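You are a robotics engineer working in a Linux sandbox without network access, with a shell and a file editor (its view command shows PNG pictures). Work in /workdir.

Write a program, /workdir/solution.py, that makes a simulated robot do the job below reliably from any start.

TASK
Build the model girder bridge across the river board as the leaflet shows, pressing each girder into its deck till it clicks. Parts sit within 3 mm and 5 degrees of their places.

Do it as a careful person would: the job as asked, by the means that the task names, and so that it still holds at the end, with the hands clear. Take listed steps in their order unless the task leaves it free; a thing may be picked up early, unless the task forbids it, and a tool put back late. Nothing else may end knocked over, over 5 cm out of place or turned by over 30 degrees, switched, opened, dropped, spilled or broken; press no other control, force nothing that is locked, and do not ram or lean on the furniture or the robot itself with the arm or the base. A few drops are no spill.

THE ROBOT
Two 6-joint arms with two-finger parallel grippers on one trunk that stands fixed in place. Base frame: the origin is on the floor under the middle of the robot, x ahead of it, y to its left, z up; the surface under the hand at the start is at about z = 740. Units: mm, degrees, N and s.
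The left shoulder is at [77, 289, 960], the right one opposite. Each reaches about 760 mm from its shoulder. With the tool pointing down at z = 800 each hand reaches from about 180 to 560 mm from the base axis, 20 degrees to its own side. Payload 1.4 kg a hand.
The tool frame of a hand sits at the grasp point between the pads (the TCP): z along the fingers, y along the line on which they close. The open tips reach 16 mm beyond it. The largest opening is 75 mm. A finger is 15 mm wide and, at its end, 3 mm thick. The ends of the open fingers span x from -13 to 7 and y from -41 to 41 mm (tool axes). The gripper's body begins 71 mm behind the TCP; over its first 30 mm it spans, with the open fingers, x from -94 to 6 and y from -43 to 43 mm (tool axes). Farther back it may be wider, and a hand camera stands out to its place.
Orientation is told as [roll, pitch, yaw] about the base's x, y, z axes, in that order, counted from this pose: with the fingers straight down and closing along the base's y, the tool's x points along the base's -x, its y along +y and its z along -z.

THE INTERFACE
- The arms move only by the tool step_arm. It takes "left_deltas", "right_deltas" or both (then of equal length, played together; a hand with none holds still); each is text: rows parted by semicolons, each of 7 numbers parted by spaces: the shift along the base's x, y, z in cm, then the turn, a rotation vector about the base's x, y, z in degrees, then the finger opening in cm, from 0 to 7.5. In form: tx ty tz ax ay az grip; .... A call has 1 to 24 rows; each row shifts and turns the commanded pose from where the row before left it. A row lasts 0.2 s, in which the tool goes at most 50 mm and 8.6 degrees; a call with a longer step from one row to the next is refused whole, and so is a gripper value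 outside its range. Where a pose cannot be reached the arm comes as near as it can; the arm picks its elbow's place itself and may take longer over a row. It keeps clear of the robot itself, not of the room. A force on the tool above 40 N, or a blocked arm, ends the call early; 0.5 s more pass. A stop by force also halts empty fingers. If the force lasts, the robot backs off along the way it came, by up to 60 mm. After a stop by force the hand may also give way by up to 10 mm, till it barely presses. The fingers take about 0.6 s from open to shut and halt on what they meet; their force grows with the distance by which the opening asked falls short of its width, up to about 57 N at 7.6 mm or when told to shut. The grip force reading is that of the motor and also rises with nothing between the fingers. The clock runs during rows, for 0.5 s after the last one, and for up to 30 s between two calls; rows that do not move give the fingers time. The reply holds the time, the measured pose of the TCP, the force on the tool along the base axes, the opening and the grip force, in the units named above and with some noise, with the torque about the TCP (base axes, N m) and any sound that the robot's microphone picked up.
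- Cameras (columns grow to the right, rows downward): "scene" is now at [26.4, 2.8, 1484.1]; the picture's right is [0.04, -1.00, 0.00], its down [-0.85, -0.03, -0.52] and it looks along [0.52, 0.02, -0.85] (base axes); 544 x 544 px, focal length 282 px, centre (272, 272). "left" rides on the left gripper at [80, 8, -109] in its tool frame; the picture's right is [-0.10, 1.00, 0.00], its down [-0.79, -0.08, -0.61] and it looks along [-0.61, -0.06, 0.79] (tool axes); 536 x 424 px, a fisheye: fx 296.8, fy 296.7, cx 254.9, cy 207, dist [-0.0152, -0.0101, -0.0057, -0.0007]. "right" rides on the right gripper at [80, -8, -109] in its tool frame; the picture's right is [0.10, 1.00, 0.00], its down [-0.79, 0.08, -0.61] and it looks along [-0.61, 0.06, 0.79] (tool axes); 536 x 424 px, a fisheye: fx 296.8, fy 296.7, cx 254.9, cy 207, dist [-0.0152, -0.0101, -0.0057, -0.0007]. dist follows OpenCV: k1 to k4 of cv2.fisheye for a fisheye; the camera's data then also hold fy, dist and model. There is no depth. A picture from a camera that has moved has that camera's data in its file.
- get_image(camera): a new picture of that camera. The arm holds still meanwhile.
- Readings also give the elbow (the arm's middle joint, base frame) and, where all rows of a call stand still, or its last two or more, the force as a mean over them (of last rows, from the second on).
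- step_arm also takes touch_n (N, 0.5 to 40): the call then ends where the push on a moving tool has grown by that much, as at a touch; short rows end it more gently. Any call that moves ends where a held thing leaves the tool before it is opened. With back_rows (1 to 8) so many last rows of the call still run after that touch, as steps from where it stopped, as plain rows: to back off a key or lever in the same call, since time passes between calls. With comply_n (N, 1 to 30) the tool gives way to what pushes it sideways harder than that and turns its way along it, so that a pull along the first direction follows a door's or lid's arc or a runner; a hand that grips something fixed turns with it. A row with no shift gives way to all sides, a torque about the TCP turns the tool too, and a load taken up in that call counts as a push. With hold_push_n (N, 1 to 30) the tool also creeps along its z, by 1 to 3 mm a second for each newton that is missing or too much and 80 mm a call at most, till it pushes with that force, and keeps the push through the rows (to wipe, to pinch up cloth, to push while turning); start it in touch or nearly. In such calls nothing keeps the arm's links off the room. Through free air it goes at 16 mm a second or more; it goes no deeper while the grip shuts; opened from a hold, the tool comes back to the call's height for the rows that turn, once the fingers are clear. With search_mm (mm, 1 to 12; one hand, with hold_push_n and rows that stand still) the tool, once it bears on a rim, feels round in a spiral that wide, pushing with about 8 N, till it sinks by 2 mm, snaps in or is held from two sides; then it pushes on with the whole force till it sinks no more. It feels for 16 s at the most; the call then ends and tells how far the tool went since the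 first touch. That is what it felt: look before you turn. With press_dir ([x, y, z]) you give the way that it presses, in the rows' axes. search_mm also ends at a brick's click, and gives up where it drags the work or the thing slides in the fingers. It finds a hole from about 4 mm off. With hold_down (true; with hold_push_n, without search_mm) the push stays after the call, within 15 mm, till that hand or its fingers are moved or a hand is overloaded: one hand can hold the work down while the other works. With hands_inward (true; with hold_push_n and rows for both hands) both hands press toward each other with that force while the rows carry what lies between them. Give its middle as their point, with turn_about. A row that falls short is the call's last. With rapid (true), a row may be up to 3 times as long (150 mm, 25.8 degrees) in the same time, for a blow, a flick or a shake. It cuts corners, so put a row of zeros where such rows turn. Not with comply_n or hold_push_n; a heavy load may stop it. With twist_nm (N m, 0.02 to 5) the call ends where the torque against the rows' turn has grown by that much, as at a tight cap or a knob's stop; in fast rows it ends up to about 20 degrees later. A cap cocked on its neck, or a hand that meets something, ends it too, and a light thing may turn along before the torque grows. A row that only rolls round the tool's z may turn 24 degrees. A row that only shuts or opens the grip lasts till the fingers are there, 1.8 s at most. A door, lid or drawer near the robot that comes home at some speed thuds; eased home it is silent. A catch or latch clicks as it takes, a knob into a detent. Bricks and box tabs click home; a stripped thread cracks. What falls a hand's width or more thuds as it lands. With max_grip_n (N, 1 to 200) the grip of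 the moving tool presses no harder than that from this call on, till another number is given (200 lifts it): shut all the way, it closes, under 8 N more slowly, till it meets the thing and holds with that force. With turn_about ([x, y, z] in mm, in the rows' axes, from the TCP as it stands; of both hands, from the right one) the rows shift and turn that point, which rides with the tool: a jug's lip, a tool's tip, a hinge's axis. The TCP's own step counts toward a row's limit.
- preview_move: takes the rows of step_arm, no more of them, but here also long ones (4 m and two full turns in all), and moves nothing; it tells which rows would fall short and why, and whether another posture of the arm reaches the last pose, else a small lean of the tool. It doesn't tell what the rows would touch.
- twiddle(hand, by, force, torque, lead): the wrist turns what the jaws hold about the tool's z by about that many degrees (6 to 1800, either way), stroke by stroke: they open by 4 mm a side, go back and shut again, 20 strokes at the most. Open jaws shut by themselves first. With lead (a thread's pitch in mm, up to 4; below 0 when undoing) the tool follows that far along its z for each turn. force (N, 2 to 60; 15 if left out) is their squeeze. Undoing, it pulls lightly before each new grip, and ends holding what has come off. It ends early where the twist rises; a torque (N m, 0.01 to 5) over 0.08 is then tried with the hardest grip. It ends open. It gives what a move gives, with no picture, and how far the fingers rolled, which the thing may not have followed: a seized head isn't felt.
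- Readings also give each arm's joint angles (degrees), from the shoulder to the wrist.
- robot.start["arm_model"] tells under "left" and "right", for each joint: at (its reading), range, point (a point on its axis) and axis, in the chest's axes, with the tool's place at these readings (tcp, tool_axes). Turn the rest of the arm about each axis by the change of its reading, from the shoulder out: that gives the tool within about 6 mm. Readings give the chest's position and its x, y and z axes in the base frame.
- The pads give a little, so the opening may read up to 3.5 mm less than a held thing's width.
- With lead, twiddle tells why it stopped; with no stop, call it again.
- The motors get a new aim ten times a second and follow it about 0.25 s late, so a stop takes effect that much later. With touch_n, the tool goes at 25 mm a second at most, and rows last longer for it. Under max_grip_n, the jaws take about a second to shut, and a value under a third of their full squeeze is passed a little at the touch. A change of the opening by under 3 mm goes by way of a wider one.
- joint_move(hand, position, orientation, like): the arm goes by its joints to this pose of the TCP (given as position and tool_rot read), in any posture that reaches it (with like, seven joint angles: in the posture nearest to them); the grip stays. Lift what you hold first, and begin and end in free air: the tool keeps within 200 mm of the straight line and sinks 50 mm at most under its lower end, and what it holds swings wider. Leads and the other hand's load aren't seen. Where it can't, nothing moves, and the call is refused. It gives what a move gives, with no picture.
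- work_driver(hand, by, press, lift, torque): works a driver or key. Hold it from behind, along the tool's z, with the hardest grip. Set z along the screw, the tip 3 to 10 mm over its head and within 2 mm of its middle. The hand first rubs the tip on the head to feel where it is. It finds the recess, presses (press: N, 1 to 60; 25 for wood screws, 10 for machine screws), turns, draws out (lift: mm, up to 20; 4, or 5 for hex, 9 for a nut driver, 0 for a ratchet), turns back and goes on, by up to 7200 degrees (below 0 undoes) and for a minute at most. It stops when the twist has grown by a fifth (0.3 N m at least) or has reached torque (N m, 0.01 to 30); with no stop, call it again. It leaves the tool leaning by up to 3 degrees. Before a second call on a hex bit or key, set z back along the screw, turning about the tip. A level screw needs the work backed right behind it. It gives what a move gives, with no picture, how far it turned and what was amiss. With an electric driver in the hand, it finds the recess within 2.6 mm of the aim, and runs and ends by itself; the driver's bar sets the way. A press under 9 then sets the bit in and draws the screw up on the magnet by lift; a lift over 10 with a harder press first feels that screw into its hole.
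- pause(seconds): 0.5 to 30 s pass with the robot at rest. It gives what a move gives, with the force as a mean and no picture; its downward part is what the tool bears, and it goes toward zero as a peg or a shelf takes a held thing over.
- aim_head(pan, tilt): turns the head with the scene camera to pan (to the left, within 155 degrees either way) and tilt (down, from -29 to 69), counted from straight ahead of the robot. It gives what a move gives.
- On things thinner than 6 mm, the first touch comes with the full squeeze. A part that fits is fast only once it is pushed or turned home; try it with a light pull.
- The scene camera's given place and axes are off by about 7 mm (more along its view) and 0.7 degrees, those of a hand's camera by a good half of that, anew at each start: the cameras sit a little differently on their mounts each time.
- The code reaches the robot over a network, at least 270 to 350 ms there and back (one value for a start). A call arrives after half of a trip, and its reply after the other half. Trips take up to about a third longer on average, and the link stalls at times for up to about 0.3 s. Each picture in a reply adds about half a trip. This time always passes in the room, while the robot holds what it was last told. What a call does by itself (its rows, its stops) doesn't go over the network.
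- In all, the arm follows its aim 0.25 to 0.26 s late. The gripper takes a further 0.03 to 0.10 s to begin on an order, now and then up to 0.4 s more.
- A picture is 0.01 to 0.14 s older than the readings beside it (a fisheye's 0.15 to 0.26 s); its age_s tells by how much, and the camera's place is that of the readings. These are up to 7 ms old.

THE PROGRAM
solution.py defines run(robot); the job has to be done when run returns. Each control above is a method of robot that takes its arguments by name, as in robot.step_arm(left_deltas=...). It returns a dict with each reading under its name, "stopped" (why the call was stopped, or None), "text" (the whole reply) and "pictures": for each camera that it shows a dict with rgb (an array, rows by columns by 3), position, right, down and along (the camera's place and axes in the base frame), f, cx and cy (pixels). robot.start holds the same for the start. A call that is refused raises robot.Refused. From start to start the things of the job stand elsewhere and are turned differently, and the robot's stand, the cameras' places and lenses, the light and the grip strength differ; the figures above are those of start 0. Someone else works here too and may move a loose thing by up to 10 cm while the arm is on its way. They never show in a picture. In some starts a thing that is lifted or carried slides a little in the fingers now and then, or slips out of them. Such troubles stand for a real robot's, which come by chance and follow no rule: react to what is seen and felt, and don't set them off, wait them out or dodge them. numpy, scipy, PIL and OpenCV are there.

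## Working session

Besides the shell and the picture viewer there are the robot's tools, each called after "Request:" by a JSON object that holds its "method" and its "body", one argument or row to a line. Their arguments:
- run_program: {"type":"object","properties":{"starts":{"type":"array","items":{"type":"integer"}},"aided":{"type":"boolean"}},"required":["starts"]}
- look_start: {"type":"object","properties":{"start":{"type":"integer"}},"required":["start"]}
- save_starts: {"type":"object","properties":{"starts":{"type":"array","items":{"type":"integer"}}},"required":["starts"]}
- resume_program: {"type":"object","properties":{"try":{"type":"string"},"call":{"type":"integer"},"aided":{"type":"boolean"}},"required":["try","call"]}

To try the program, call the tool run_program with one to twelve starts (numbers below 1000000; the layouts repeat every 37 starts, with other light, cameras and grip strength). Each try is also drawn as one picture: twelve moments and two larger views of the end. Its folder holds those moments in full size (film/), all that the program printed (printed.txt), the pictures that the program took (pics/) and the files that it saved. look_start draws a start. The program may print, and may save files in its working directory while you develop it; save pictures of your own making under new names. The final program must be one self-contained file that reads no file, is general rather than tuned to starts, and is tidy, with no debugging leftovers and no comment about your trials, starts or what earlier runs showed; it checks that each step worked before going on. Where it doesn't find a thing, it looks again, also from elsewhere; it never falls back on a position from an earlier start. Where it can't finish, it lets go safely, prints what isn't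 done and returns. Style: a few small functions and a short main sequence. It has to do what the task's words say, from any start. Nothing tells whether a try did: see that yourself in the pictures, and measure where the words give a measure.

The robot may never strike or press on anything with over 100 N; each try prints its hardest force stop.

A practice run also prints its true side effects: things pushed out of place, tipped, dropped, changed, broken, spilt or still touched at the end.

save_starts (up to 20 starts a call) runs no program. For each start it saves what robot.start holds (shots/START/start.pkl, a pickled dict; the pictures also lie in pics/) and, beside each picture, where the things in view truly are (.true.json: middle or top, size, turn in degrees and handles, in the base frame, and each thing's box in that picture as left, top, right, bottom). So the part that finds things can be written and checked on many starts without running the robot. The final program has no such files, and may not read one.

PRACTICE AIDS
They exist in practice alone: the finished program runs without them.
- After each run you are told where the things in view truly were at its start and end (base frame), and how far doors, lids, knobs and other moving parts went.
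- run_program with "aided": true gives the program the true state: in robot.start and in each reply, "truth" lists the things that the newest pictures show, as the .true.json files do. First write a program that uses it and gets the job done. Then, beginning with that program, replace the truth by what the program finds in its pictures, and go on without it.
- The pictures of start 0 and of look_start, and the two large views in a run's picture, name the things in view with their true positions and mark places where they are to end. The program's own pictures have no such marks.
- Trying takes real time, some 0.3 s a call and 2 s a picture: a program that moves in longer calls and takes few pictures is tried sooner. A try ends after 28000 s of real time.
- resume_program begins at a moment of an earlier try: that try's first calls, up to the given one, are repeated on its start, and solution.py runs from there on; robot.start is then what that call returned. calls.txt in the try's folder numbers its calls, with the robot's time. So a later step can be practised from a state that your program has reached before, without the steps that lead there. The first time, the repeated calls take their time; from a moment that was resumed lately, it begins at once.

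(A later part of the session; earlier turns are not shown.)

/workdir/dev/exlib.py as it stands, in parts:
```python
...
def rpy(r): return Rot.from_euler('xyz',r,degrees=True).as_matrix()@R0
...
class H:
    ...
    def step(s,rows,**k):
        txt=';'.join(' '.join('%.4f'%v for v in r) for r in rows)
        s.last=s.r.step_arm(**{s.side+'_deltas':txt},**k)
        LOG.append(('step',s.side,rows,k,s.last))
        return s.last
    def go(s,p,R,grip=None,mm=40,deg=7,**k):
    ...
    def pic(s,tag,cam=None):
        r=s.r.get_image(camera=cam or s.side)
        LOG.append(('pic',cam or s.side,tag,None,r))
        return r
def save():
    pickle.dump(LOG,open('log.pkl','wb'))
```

View /workdir/v/a.png

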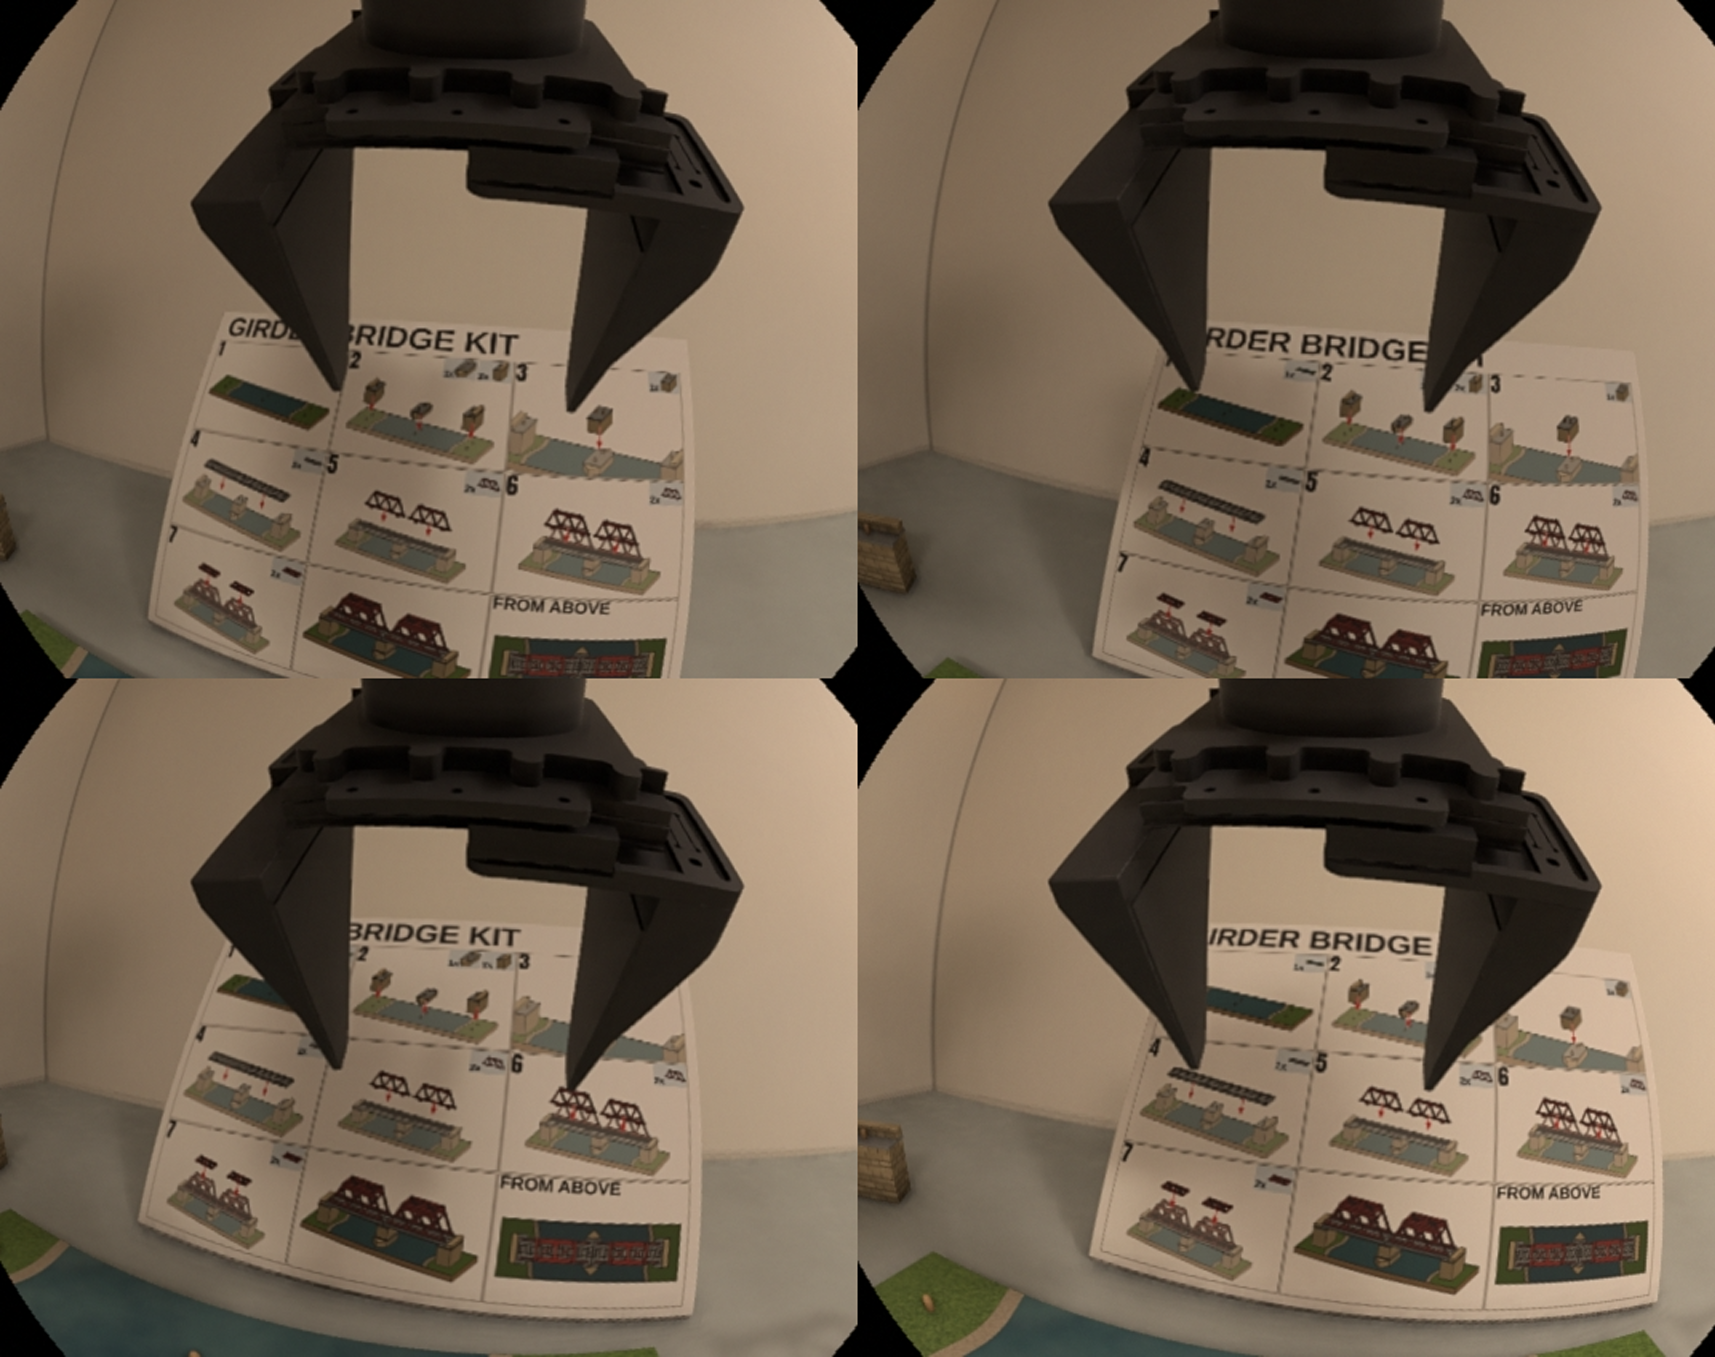

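```bash
cd /workdir; cat dev/exlib.py > solution.py; cat >> solution.py <<'E'
def run(robot):
    L=H(robot,'left');R=H(robot,'right')
    def view(h,p,yaw,pitch,tag,off=(35,0,45)):
        Q=Rot.from_euler('z',yaw,degrees=True).as_matrix()@rpy([0,pitch,0])
        h.go(np.array(p)-Q@np.array(off),Q)
        h.step([[0,0,0,0,0,0,h.grip]]*2)
        h.pic(tag)
    try:
        # leaflet
        for z,x in ((950,705),(870,688),(800,668)):
            for y in (-190,-95,0):
                view(R,[x,y,z],0,-60,'leaf',(25,0,55))
        R.go([400,-100,950],rpy([0,0,0]))
        # river
        for y in (-215,-23):
            for yaw in (0,70):
                view(R,[452,y,770],yaw,0,'river')
        R.go([400,-100,900],rpy([0,0,0]))
        for yaw in (0,80):
            view(R,[282,-127,768],yaw,0,'deck')
        view(R,[282,-190,768],0,0,'deck')
        view(R,[282,-60,768],0,0,'deck')
        view(R,[282,-127,768],0,-30,'deck')
        view(R,[197,-94,761],0,0,'brace')
        view(R,[197,-94,761],70,0,'brace')
        R.go([280,-200,920],rpy([0,0,0]))
        for yaw in (0,-80,80):
            view(R,[301,-378,828],yaw,0,'girder')
        R.go([250,-378,900],rpy([0,0,0]))
        view(R,[301,-378,800],0,-20,'girder',(10,0,80))
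        view(R,[301,-378,790],0,-35,'girder',(10,0,70))
        view(R,[301,-338,790],0,-35,'girder',(10,0,70))
        view(R,[301,-418,790],0,-35,'girder',(10,0,70))
        R.go([250,-378,900],rpy([0,0,0]))
        for p,t in (([409,295,812],'abut'),([320,427,792],'pier'),([221,416,779],'foot')):
            for yaw in (-80,-20,40,100):
                view(L,p,yaw,0,t)
            L.go(L.cp+[0,0,60],rpy([0,0,0]))
    finally:
        save()
E
```

```text
(no output)
```

Request:
{"method": "run_program", "body": {
  "starts": [4],
  "aided": true
}}

```text
start 4: the program ran to its end; ended at 189 s after 125 calls; force stops 0; side effects: none; picture: runs/005_start4/film.png
truly, at the start (base frame, mm): river board middle [452.0, -23.0, 755.0], turned -89.0 degrees; stone abutment middle [409.0, 295.0, 779.0], turned 103.0 degrees; stone abutment middle [573.0, 371.0, 773.0], turned 29.0 degrees; pointed pier footing middle [221.0, 416.0, 759.0], turned -136.0 degrees; stone pier middle [320.0, 427.0, 766.0], turned 11.0 degrees; top bracing middle [197.0, -94.0, 757.0], turned -91.0 degrees; top bracing middle [198.0, 56.0, 757.0], turned -91.0 degrees; bridge deck middle [282.0, -127.0, 760.0], turned -91.0 degrees; bridge deck middle [284.0, 89.0, 760.0], turned -91.0 degrees; lattice girder middle [301.0, -378.0, 787.0], turned -92.0 degrees; lattice girder middle [351.0, -380.0, 787.0], turned -92.0 degrees; lattice girder middle [400.0, -382.0, 787.0], turned -92.0 degrees; lattice girder middle [450.0, -384.0, 787.0], turned -92.0 degrees; masonry board middle [345.0, 320.0, 743.0], turned -90.0 degrees; girder board middle [376.0, -381.0, 750.0], turned -92.0 degrees; deck board middle [240.0, -19.0, 746.0], turned -91.0 degrees
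truly, at the end (base frame, mm): river board middle [452.0, -23.0, 755.0], turned -89.0 degrees; stone abutment middle [409.0, 295.0, 779.0], turned 103.0 degrees; stone abutment middle [573.0, 371.0, 773.0], turned 29.0 degrees; pointed pier footing middle [221.0, 416.0, 759.0], turned -136.0 degrees; stone pier middle [320.0, 427.0, 766.0], turned 11.0 degrees; top bracing middle [197.0, -94.0, 757.0], turned -91.0 degrees; top bracing middle [198.0, 56.0, 757.0], turned -91.0 degrees; bridge deck middle [282.0, -127.0, 760.0], turned -91.0 degrees; bridge deck middle [284.0, 89.0, 760.0], turned -91.0 degrees; lattice girder middle [301.0, -378.0, 787.0], turned -92.0 degrees; lattice girder middle [351.0, -380.0, 787.0], turned -92.0 degrees; lattice girder middle [400.0, -382.0, 787.0], turned -92.0 degrees; lattice girder middle [450.0, -384.0, 787.0], turned -92.0 degrees; girder board middle [376.0, -381.0, 750.0], turned -92.0 degrees; masonry board middle [345.0, 320.0, 743.0], turned -90.0 degrees; deck board middle [240.0, -19.0, 746.0], turned -91.0 degrees
 29.5  -0.5 -42.9] stop None F [-0.1, 3.8, 0.0] j [-55.2, 2.7, 0.0, 139.2, 15.5, 62.0, 2.8] [] 117.7
right go [ 250 -378  900] err [ 13.4 -60.7  -2.7] [  0.   -0.7 -51.7] stop None F [-2.4, 1.2, -0.7] j [-37.0, 6.1, 0.0, 117.3, 56.0, 89.9, 14.7] [] 121.4
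left go [415.1 260.5 857. ] err [-1.9  0.5  0.9] [-0.1  0.2  0.5] stop None F [-4.3, 0.8, 0.3] j [12.8, 26.6, 0.0, 100.0, 53.5, 89.8, -66.8] [] 124.7
left go [441.9 283.  857. ] err [ 1.4 -0.1  1.3] [-0.1 -0.3 -0.2] stop None F [-5.8, 0.1, -0.3] j [4.3, 37.9, 0.0, 81.9, 60.0, 89.9, -15.9] [] 129.2
left go [435.8 317.5 857. ] err [-1.4 -0.6 -1.1] [-0.   0.4 -0.1] stop None F [2.5, 0.1, 0.1] j [-6.3, 35.3, 0.0, 86.7, 58.3, 90.0, 33.5] [] 133.8
left go [402.9 329.5 857. ] err [-1.4 -0.8 -0.2] [ 0.   0.4 -0.3] stop None F [3.4, 0.6, -1.0] j [-12.2, 21.3, 0.0, 108.0, 51.1, 90.1, 87.6] [] 138.2
left go [402.9 329.5 917. ] err [ 0.2  0.2 -1.8] [0.  0.  0.4] stop None F [-0.7, -0.3, -1.4] j [-4.4, 26.8, 0.0, 86.1, 67.1, 90.0, -4.0] [] 143.9
left go [326.1 392.5 837. ] err [-1.4 -1.   0.5] [0.2 0.1 0.3] stop None F [3.9, 0.3, -0.6] j [-9.9, 10.6, 0.0, 127.4, 42.1, 90.2, -89.6] [] 147.3
left go [352.9 415.  837. ] err [ 0.9  0.6 -0.5] [ 0.2 -0.4 -0.2] stop None F [-4.1, -1.7, 0.2] j [-16.6, 24.2, 0.0, 108.9, 46.5, 90.1, -36.9] [] 151.9
left go [346.8 449.5 837. ] err [-1.  -1.4 -0.3] [ 0.1  0.1 -0.2] stop None F [-1.8, -1.2, 0.7] j [-28.9, 27.5, 0.0, 104.0, 48.5, 90.1, 11.0] [] 156.4
left go [313.9 461.5 837. ] err [-1.  -1.3 -1.2] [-0.3  0.4 -0.4] stop None F [2.5, 2.2, -1.1] j [-39.6, 19.1, 0.0, 116.6, 44.7, 90.0, 59.9] [] 160.8
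left go [313.9 461.5 897. ] err [-1.2 -0.5 -1.3] [-0.1  0.2  0.5] stop None F [0.6, 0.1, -1.9] j [-28.5, 17.3, 0.0, 104.0, 58.9, 90.0, -28.1] [] 166.6
left go [227.1 381.5 824. ] err [ 0.4 -0.6 -0.2] [-0.2  0.3  0.3] stop None F [0.5, 1.1, 0.8] j [-12.3, -7.9, 0.0, 150.3, 38.0, 89.8, -92.0] [] 169.8
left go [253.9 404.  824. ] err [-0.1 -1.7  0. ] [ 0.   0.  -0.4] stop None F [-3.4, -0.8, 0.9] j [-20.3, 7.3, 0.0, 135.1, 37.6, 90.0, -40.7] [] 174.3
left go [247.8 438.5 824. ] err [-0.  -2.1  0.2] [ 0.3 -0.2 -0.5] stop None F [-1.8, -1.7, 1.0] j [-36.5, 11.9, 0.0, 129.4, 38.3, 90.2, 3.1] [] 178.7
left go [214.9 450.5 824. ] err [-1.5 -2.6 -0.9] [-0.3  0.1 -0.7] stop None F [2.2, 2.5, -0.8] j [-52.7, 5.8, 0.0, 137.1, 37.4, 89.9, 46.6] [] 183.2
left go [214.9 450.5 884. ] err [-0.2 -0.7 -1.8] [-0.  -0.1 -0.2] stop None F [0.2, 0.9, -1.3] j [-37.0, -0.6, 0.0, 128.0, 52.4, 90.0, -37.2] [] 188.8
```

```bash
cd /workdir; grep right runs/005_start4/printed.txt | tail -18 | cut -c1-190; cat > dev/mont.py <<'E'
import cv2,numpy as np,pickle,sys
def pics(run):
    return [(e[2],e[4]['pictures'][e[1]]) for e in pickle.load(open(run+'/log.pkl','rb')) if e[0]=='pic']
def mont(ims,dst,cols=2,s=1.6):
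    ims=[cv2.resize(np.ascontiguousarray(i),None,fx=s,fy=s,interpolation=cv2.INTER_CUBIC) for i in ims]
    while len(ims)%cols: ims.append(ims[0]*0)
    cv2.imwrite(dst,np.vstack([np.hstack(ims[i:i+cols]) for i in range(0,len(ims),cols)])[...,::-1])
E
cd dev; python3 - <<'E'
from mont import *
P=pics('../runs/005_start4')
print([(i,t) for i,(t,p) in enumerate(P)])
g=lambda i:np.clip(P[i][1]['rgb'][::-1,::-1][170:,60:470]*1.4,0,255).astype('u1')
mont([g(i) for i in (1,2,3,4,6,8)],'../v/a.png',2,2.2)
E
```

```text
right go [ 400 -100  900] err [ 16.3 -61.9  -4.1] [  0.1  -0.3 -51.8] stop None F [4.2, 2.0, 0.1] j [15.2, 29.4, 0.0, 86.6, 63.7, 90.2, 67.0] [] 54.8
right go [ 317. -127.  813.] err [ 13.  -59.7  -3.3] [ -0.2  -0.1 -52.2] stop None F [3.3, 1.1, -1.2] j [14.9, 20.1, 0.0, 122.4, 37.5, 90.2, 67.1] [] 56.4
right go [288.1 -92.5 813. ] err [ 13.6 -61.1  -1.7] [  0.6  -0.4 -52.3] stop None F [2.2, 0.3, 1.0] j [30.7, 22.7, 0.0, 117.9, 38.7, 90.0, 3.0] [] 61.5
right go [ 317. -190.  813.] err [ 12.6 -59.3  -1.9] [ -0.3  -0.3 -51.9] stop None F [3.2, 0.4, -1.5] j [3.3, 17.9, 0.0, 125.1, 36.8, 90.4, 55.2] [] 66.6
right go [317. -60. 813.] err [ 14.3 -61.9  -2. ] [  0.1  -0.4 -52. ] stop None F [-3.0, -1.6, 0.5] j [25.8, 23.8, 0.0, 116.3, 39.5, 90.2, 77.7] [] 70.1
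right go [ 289.8 -127.   824.5] err [ 12.2 -60.1  -2. ] [ 25.9  -0.3 -45.6] stop None F [2.5, 1.3, 0.3] j [23.5, -8.1, 0.0, 156.1, 4.1, 101.9, 73.1] [] 73.7
right go [232. -94. 806.] err [ 14.4 -60.5  -2.1] [  0.1  -0.8 -51.9] stop None F [-2.7, -3.2, 0.9] j [27.9, 8.4, 0.0, 139.9, 31.3, 90.6, 79.8] [] 77.6
right go [209.  -61.1 806. ] err [ 12.1 -61.5  -2.6] [  0.4  -0.4 -52.5] stop None F [0.1, 0.9, 0.0] j [43.4, 15.4, 0.0, 130.8, 33.2, 90.2, 25.9] [] 82.6
right go [ 280 -200  920] err [ 13.2 -59.   -3.3] [ -0.2  -0.7 -51.6] stop None F [0.1, -0.8, -1.8] j [1.8, -1.1, 0.0, 120.1, 60.5, 90.5, 53.4] [] 87.5
right go [ 336. -378.  873.] err [ 14.6 -59.5  -1.3] [ -0.2  -0.4 -52.2] stop None F [-2.7, 2.8, 0.0] j [-28.4, 23.2, 0.0, 101.5, 54.9, 90.2, 23.8] [] 89.4
right go [ 307.1 -412.5  873. ] err [ 13.5 -60.5  -2.5] [ -0.3   0.1 -51.8] stop None F [1.6, -0.8, -0.5] j [-41.5, 13.3, 0.0, 115.3, 51.4, 90.3, 90.3] [] 94.5
right go [ 307.1 -343.5  873. ] err [ 14.1 -60.3  -3. ] [  0.4   0.1 -52.2] stop None F [2.0, 0.0, 0.0] j [-15.7, 13.7, 0.0, 114.9, 51.4, 89.6, -43.5] [] 101.8
right go [ 250 -378  900] err [ 15.  -59.9  -2.6] [ -0.1  -0.9 -51.7] stop None F [2.9, -1.2, -1.3] j [-36.6, 6.1, 0.0, 117.1, 55.9, 89.9, 15.1] [] 106.9
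right go [ 283.  -378.   878.6] err [ 12.8 -61.8  -0.7] [ 17.6   0.  -49.1] stop None F [2.5, -1.2, 0.5] j [-40.4, 0.3, 0.0, 129.1, 35.2, 77.4, 13.6] [] 108.5
right go [ 269.  -378.   853.1] err [ 13.3 -62.2  -1.8] [ 29.8  -0.2 -43. ] stop None F [1.5, -1.0, 1.2] j [-49.5, -5.0, 0.0, 146.0, 14.2, 64.4, 8.7] [] 111.7
right go [ 269.  -338.   853.1] err [ 14.3 -62.4  -3.6] [ 30.   -0.2 -42.4] stop None F [1.2, -2.4, 0.5] j [-42.2, -11.8, 0.0, 152.6, 11.6, 67.1, 15.5] [] 114.7
right go [ 269.  -418.   853.1] err [ 13.1 -61.8  -5.3] [ 29.5  -0.5 -42.9] stop None F [-0.1, 3.8, 0.0] j [-55.2, 2.7, 0.0, 139.2, 15.5, 62.0, 2.8] [] 117.7
right go [ 250 -378  900] err [ 13.4 -60.7  -2.7] [  0.   -0.7 -51.7] stop None F [-2.4, 1.2, -0.7] j [-37.0, 6.1, 0.0, 117.3, 56.0, 89.9, 14.7] [] 121.4
[(0, 'leaf'), (1, 'leaf'), (2, 'leaf'), (3, 'leaf'), (4, 'leaf'), (5, 'leaf'), (6, 'leaf'), (7, 'leaf'), (8, 'leaf'), (9, 'river'), (10, 'river'), (11, 'river'), (12, 'river'), (13, 'deck'), (14, 'deck'), (15, 'deck'), (16, 'deck'), (17, 'deck'), (18, 'brace'), (19, 'brace'), (20, 'girder'), (21, 'girder'), (22, 'girder'), (23, 'girder'), (24, 'girder'), (25, 'girder'), (26, 'girder'), (27, 'abut'), (28, 'abut'), (29, 'abut'), (30, 'abut'), (31, 'pier'), (32, 'pier'), (33, 'pier'), (34, 'pier'), (35, 'foot'), (36, 'foot'), (37, 'foot'), (38, 'foot')]
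```

View /workdir/v/a.png

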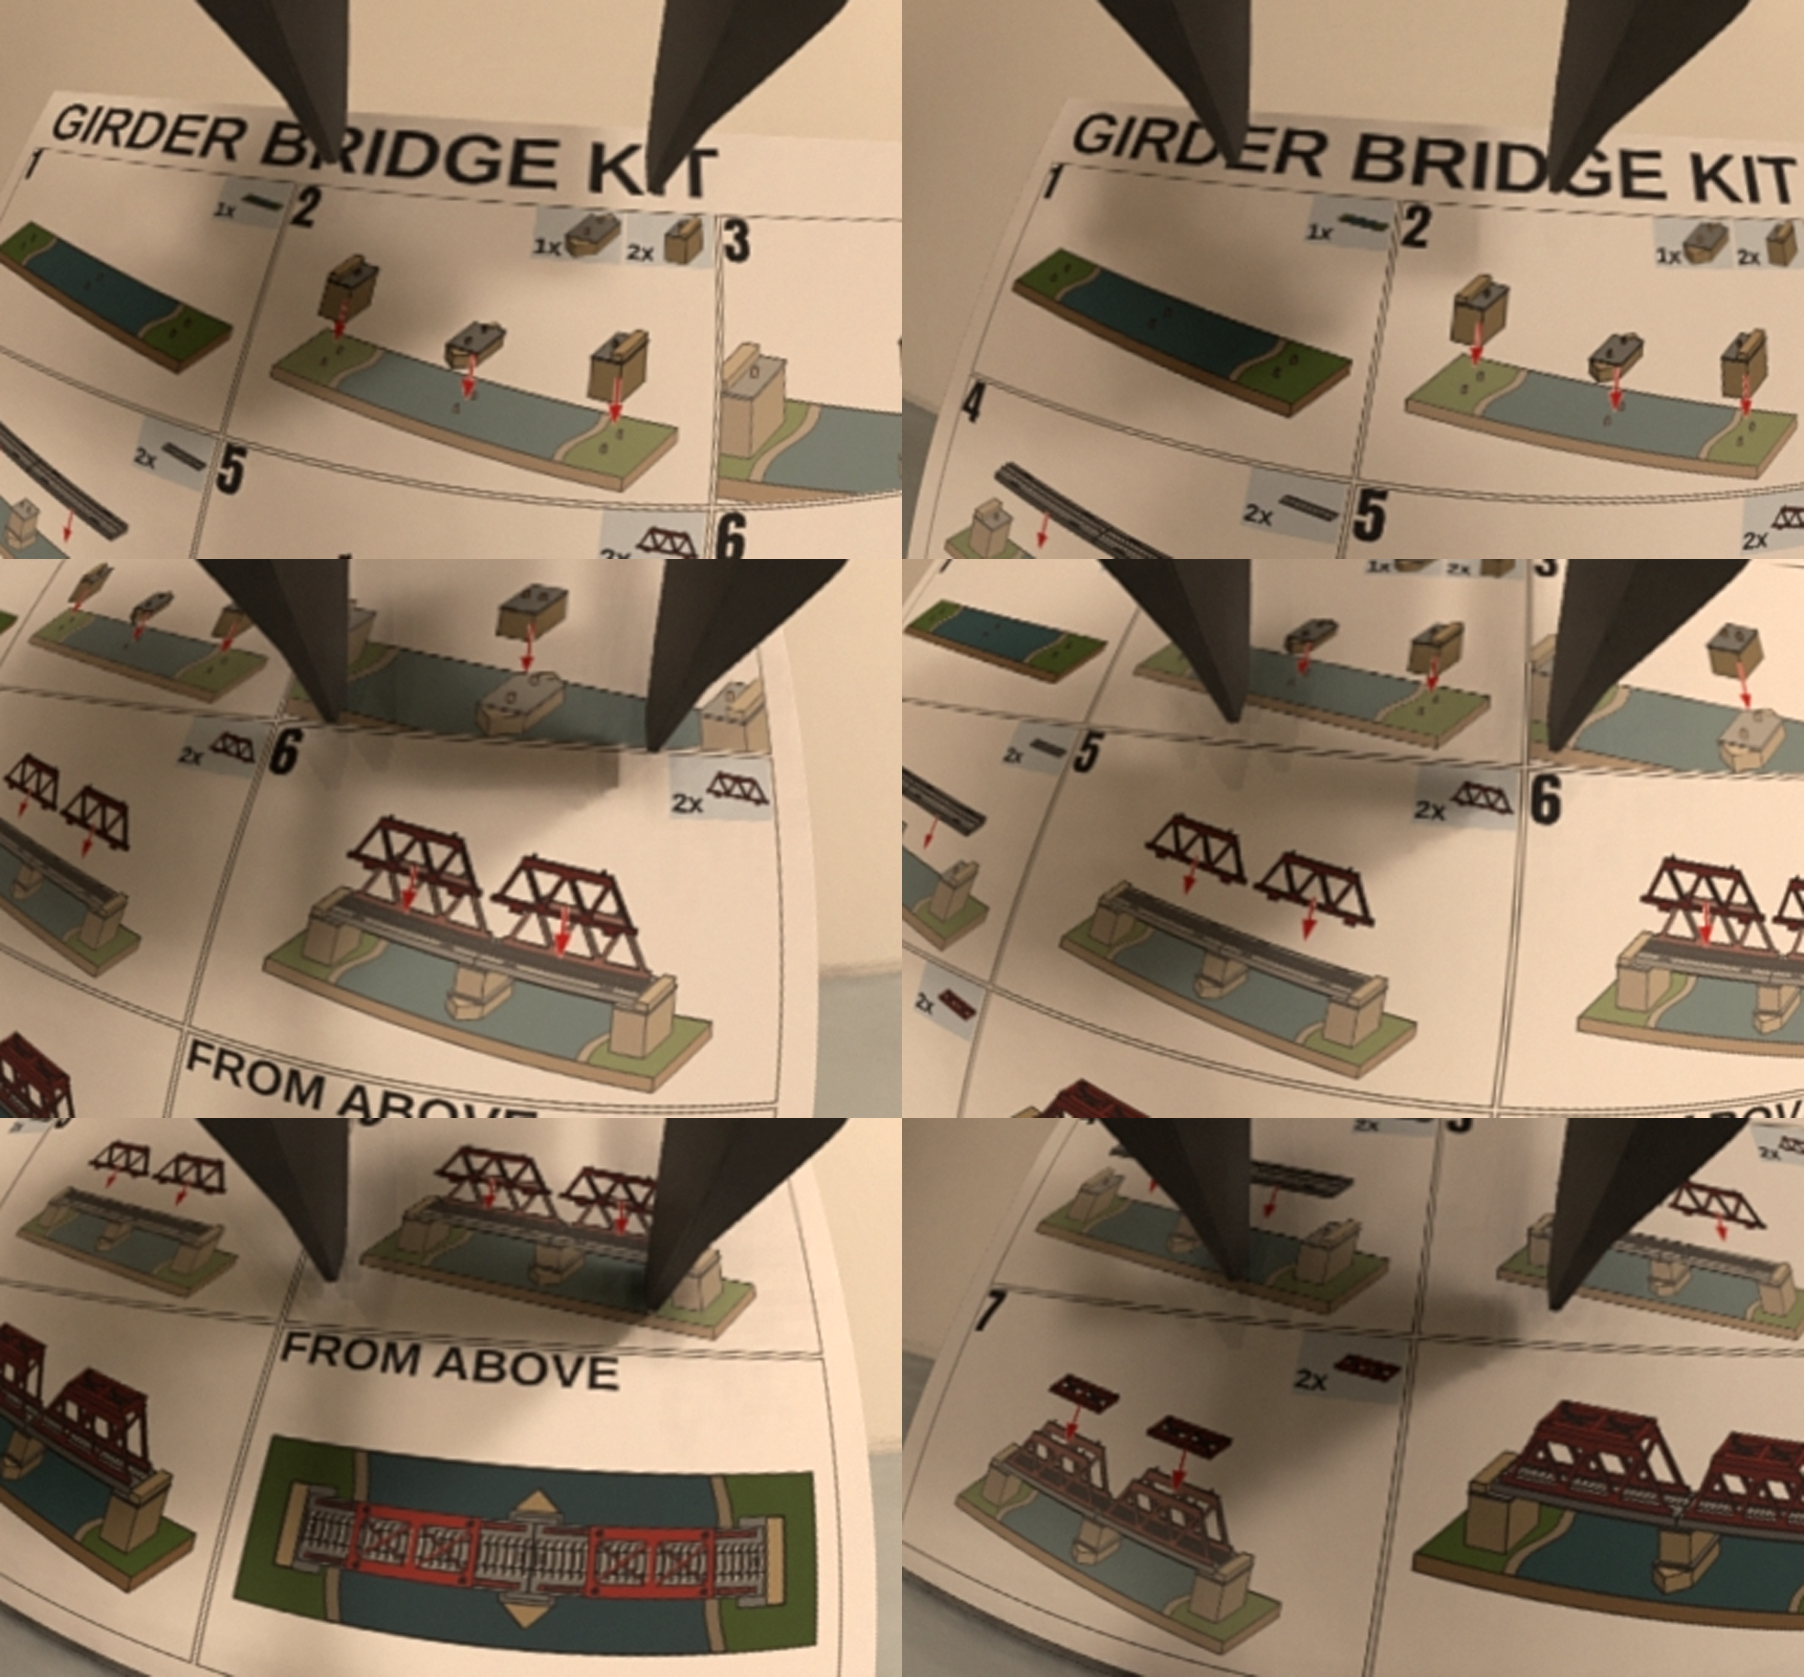

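```bash
cd /workdir; grep right runs/005_start4/printed.txt | sed -n 9,16p | cut -c1-250; cd dev; python3 - <<'E'
from mont import *
L=pickle.load(open('../runs/005_start4/log.pkl','rb'))
for e in L:
    if e[0]=='step':
        ls=[l for l in e[4]['text'].split('\n') if not l.startswith(('t:','left_','right_','chest','head')) and 'joints allow' not in l]
        if ls: print(e[4]['t'],e[4]['stopped'],ls)
P=pics('../runs/005_start4')
g=lambda i:np.clip(P[i][1]['rgb'][::-1,::-1][150:,60:470]*1.4,0,255).astype('u1')
mont([g(i) for i in (27,28,29,30,31,32,33,34,35,36,37,38)],'../v/a.png',3,1.55)
mont([g(i) for i in (9,11,13,14,16,17,18,19,20,22,24,25)],'../v/b.png',3,1.55)
E
```

```text
right go [632.9   0.  849.2] err [ -1.2 -28.7   2.5] [ 0.2 -0.4  0.3] stop None F [-6.3, -3.8, 1.0] j [31.0, 53.5, 0.0, 74.6, -4.8, 116.2, 16.5] [] 30.2
right go [ 400 -100  950] err [ -0.9 -30.5  -4.9] [-0.3  0.   0. ] stop None F [2.7, 0.9, -0.8] j [24.0, 33.9, 0.0, 68.4, 77.8, 90.2, 24.0] [] 34.8
right go [ 487. -215.  815.] err [  0.7 -32.    0.1] [-0.3 -0.1 -0.1] stop None F [-7.2, 0.0, 0.1] j [6.5, 52.9, 0.0, 65.6, 61.5, 90.4, 6.6] [] 36.6
right go [ 464.  -182.1  815. ] err [ -1.7 -29.7  -2.8] [-0.2  0.2 -0.4] stop None F [6.0, 2.0, -0.6] j [17.3, 44.5, 0.0, 81.6, 54.1, 90.1, -52.3] [] 41.5
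right go [487. -23. 815.] err [ -1.8 -33.4  -1.2] [ 0.2 -0.4  2.1] stop None F [-2.4, -1.3, 1.0] j [27.6, 78.0, 0.0, 16.7, 84.8, 90.0, 25.5] [] 46.6
right go [464.    9.9 815. ] err [ 14.2 -59.5   0.1] [  0.6  -0.5 -52.5] stop None F [-1.4, -0.9, 1.1] j [29.8, 77.9, 0.0, 16.7, 84.7, 90.0, 12.3] [] 49.9
right go [ 400 -100  900] err [ 16.3 -61.9  -4.1] [  0.1  -0.3 -51.8] stop None F [4.2, 2.0, 0.1] j [15.2, 29.4, 0.0, 86.6, 63.7, 90.2, 67.0] [] 54.8
right go [ 317. -127.  813.] err [ 13.  -59.7  -3.3] [ -0.2  -0.1 -52.2] stop None F [3.3, 1.1, -1.2] j [14.9, 20.1, 0.0, 122.4, 37.5, 90.2, 67.1] [] 56.4
9.1 None ['right hand out of reach, approached as far as the arm can: row 3 (row 3: the arm is stretched; short by 30.0 mm and 0.0 degrees)']
46.6 None ['right hand out of reach, approached as far as the arm can: row 11 (row 11: joint 4 at its end (1 is at the shoulder); short by 6.0 mm and 2.0 degrees)']
49.9 None ['right hand out of reach, approached as far as the arm can: row 3 (row 3: joint 4 at its end (1 is at the shoulder); short by 2.0 mm and 3.0 degrees)']
```

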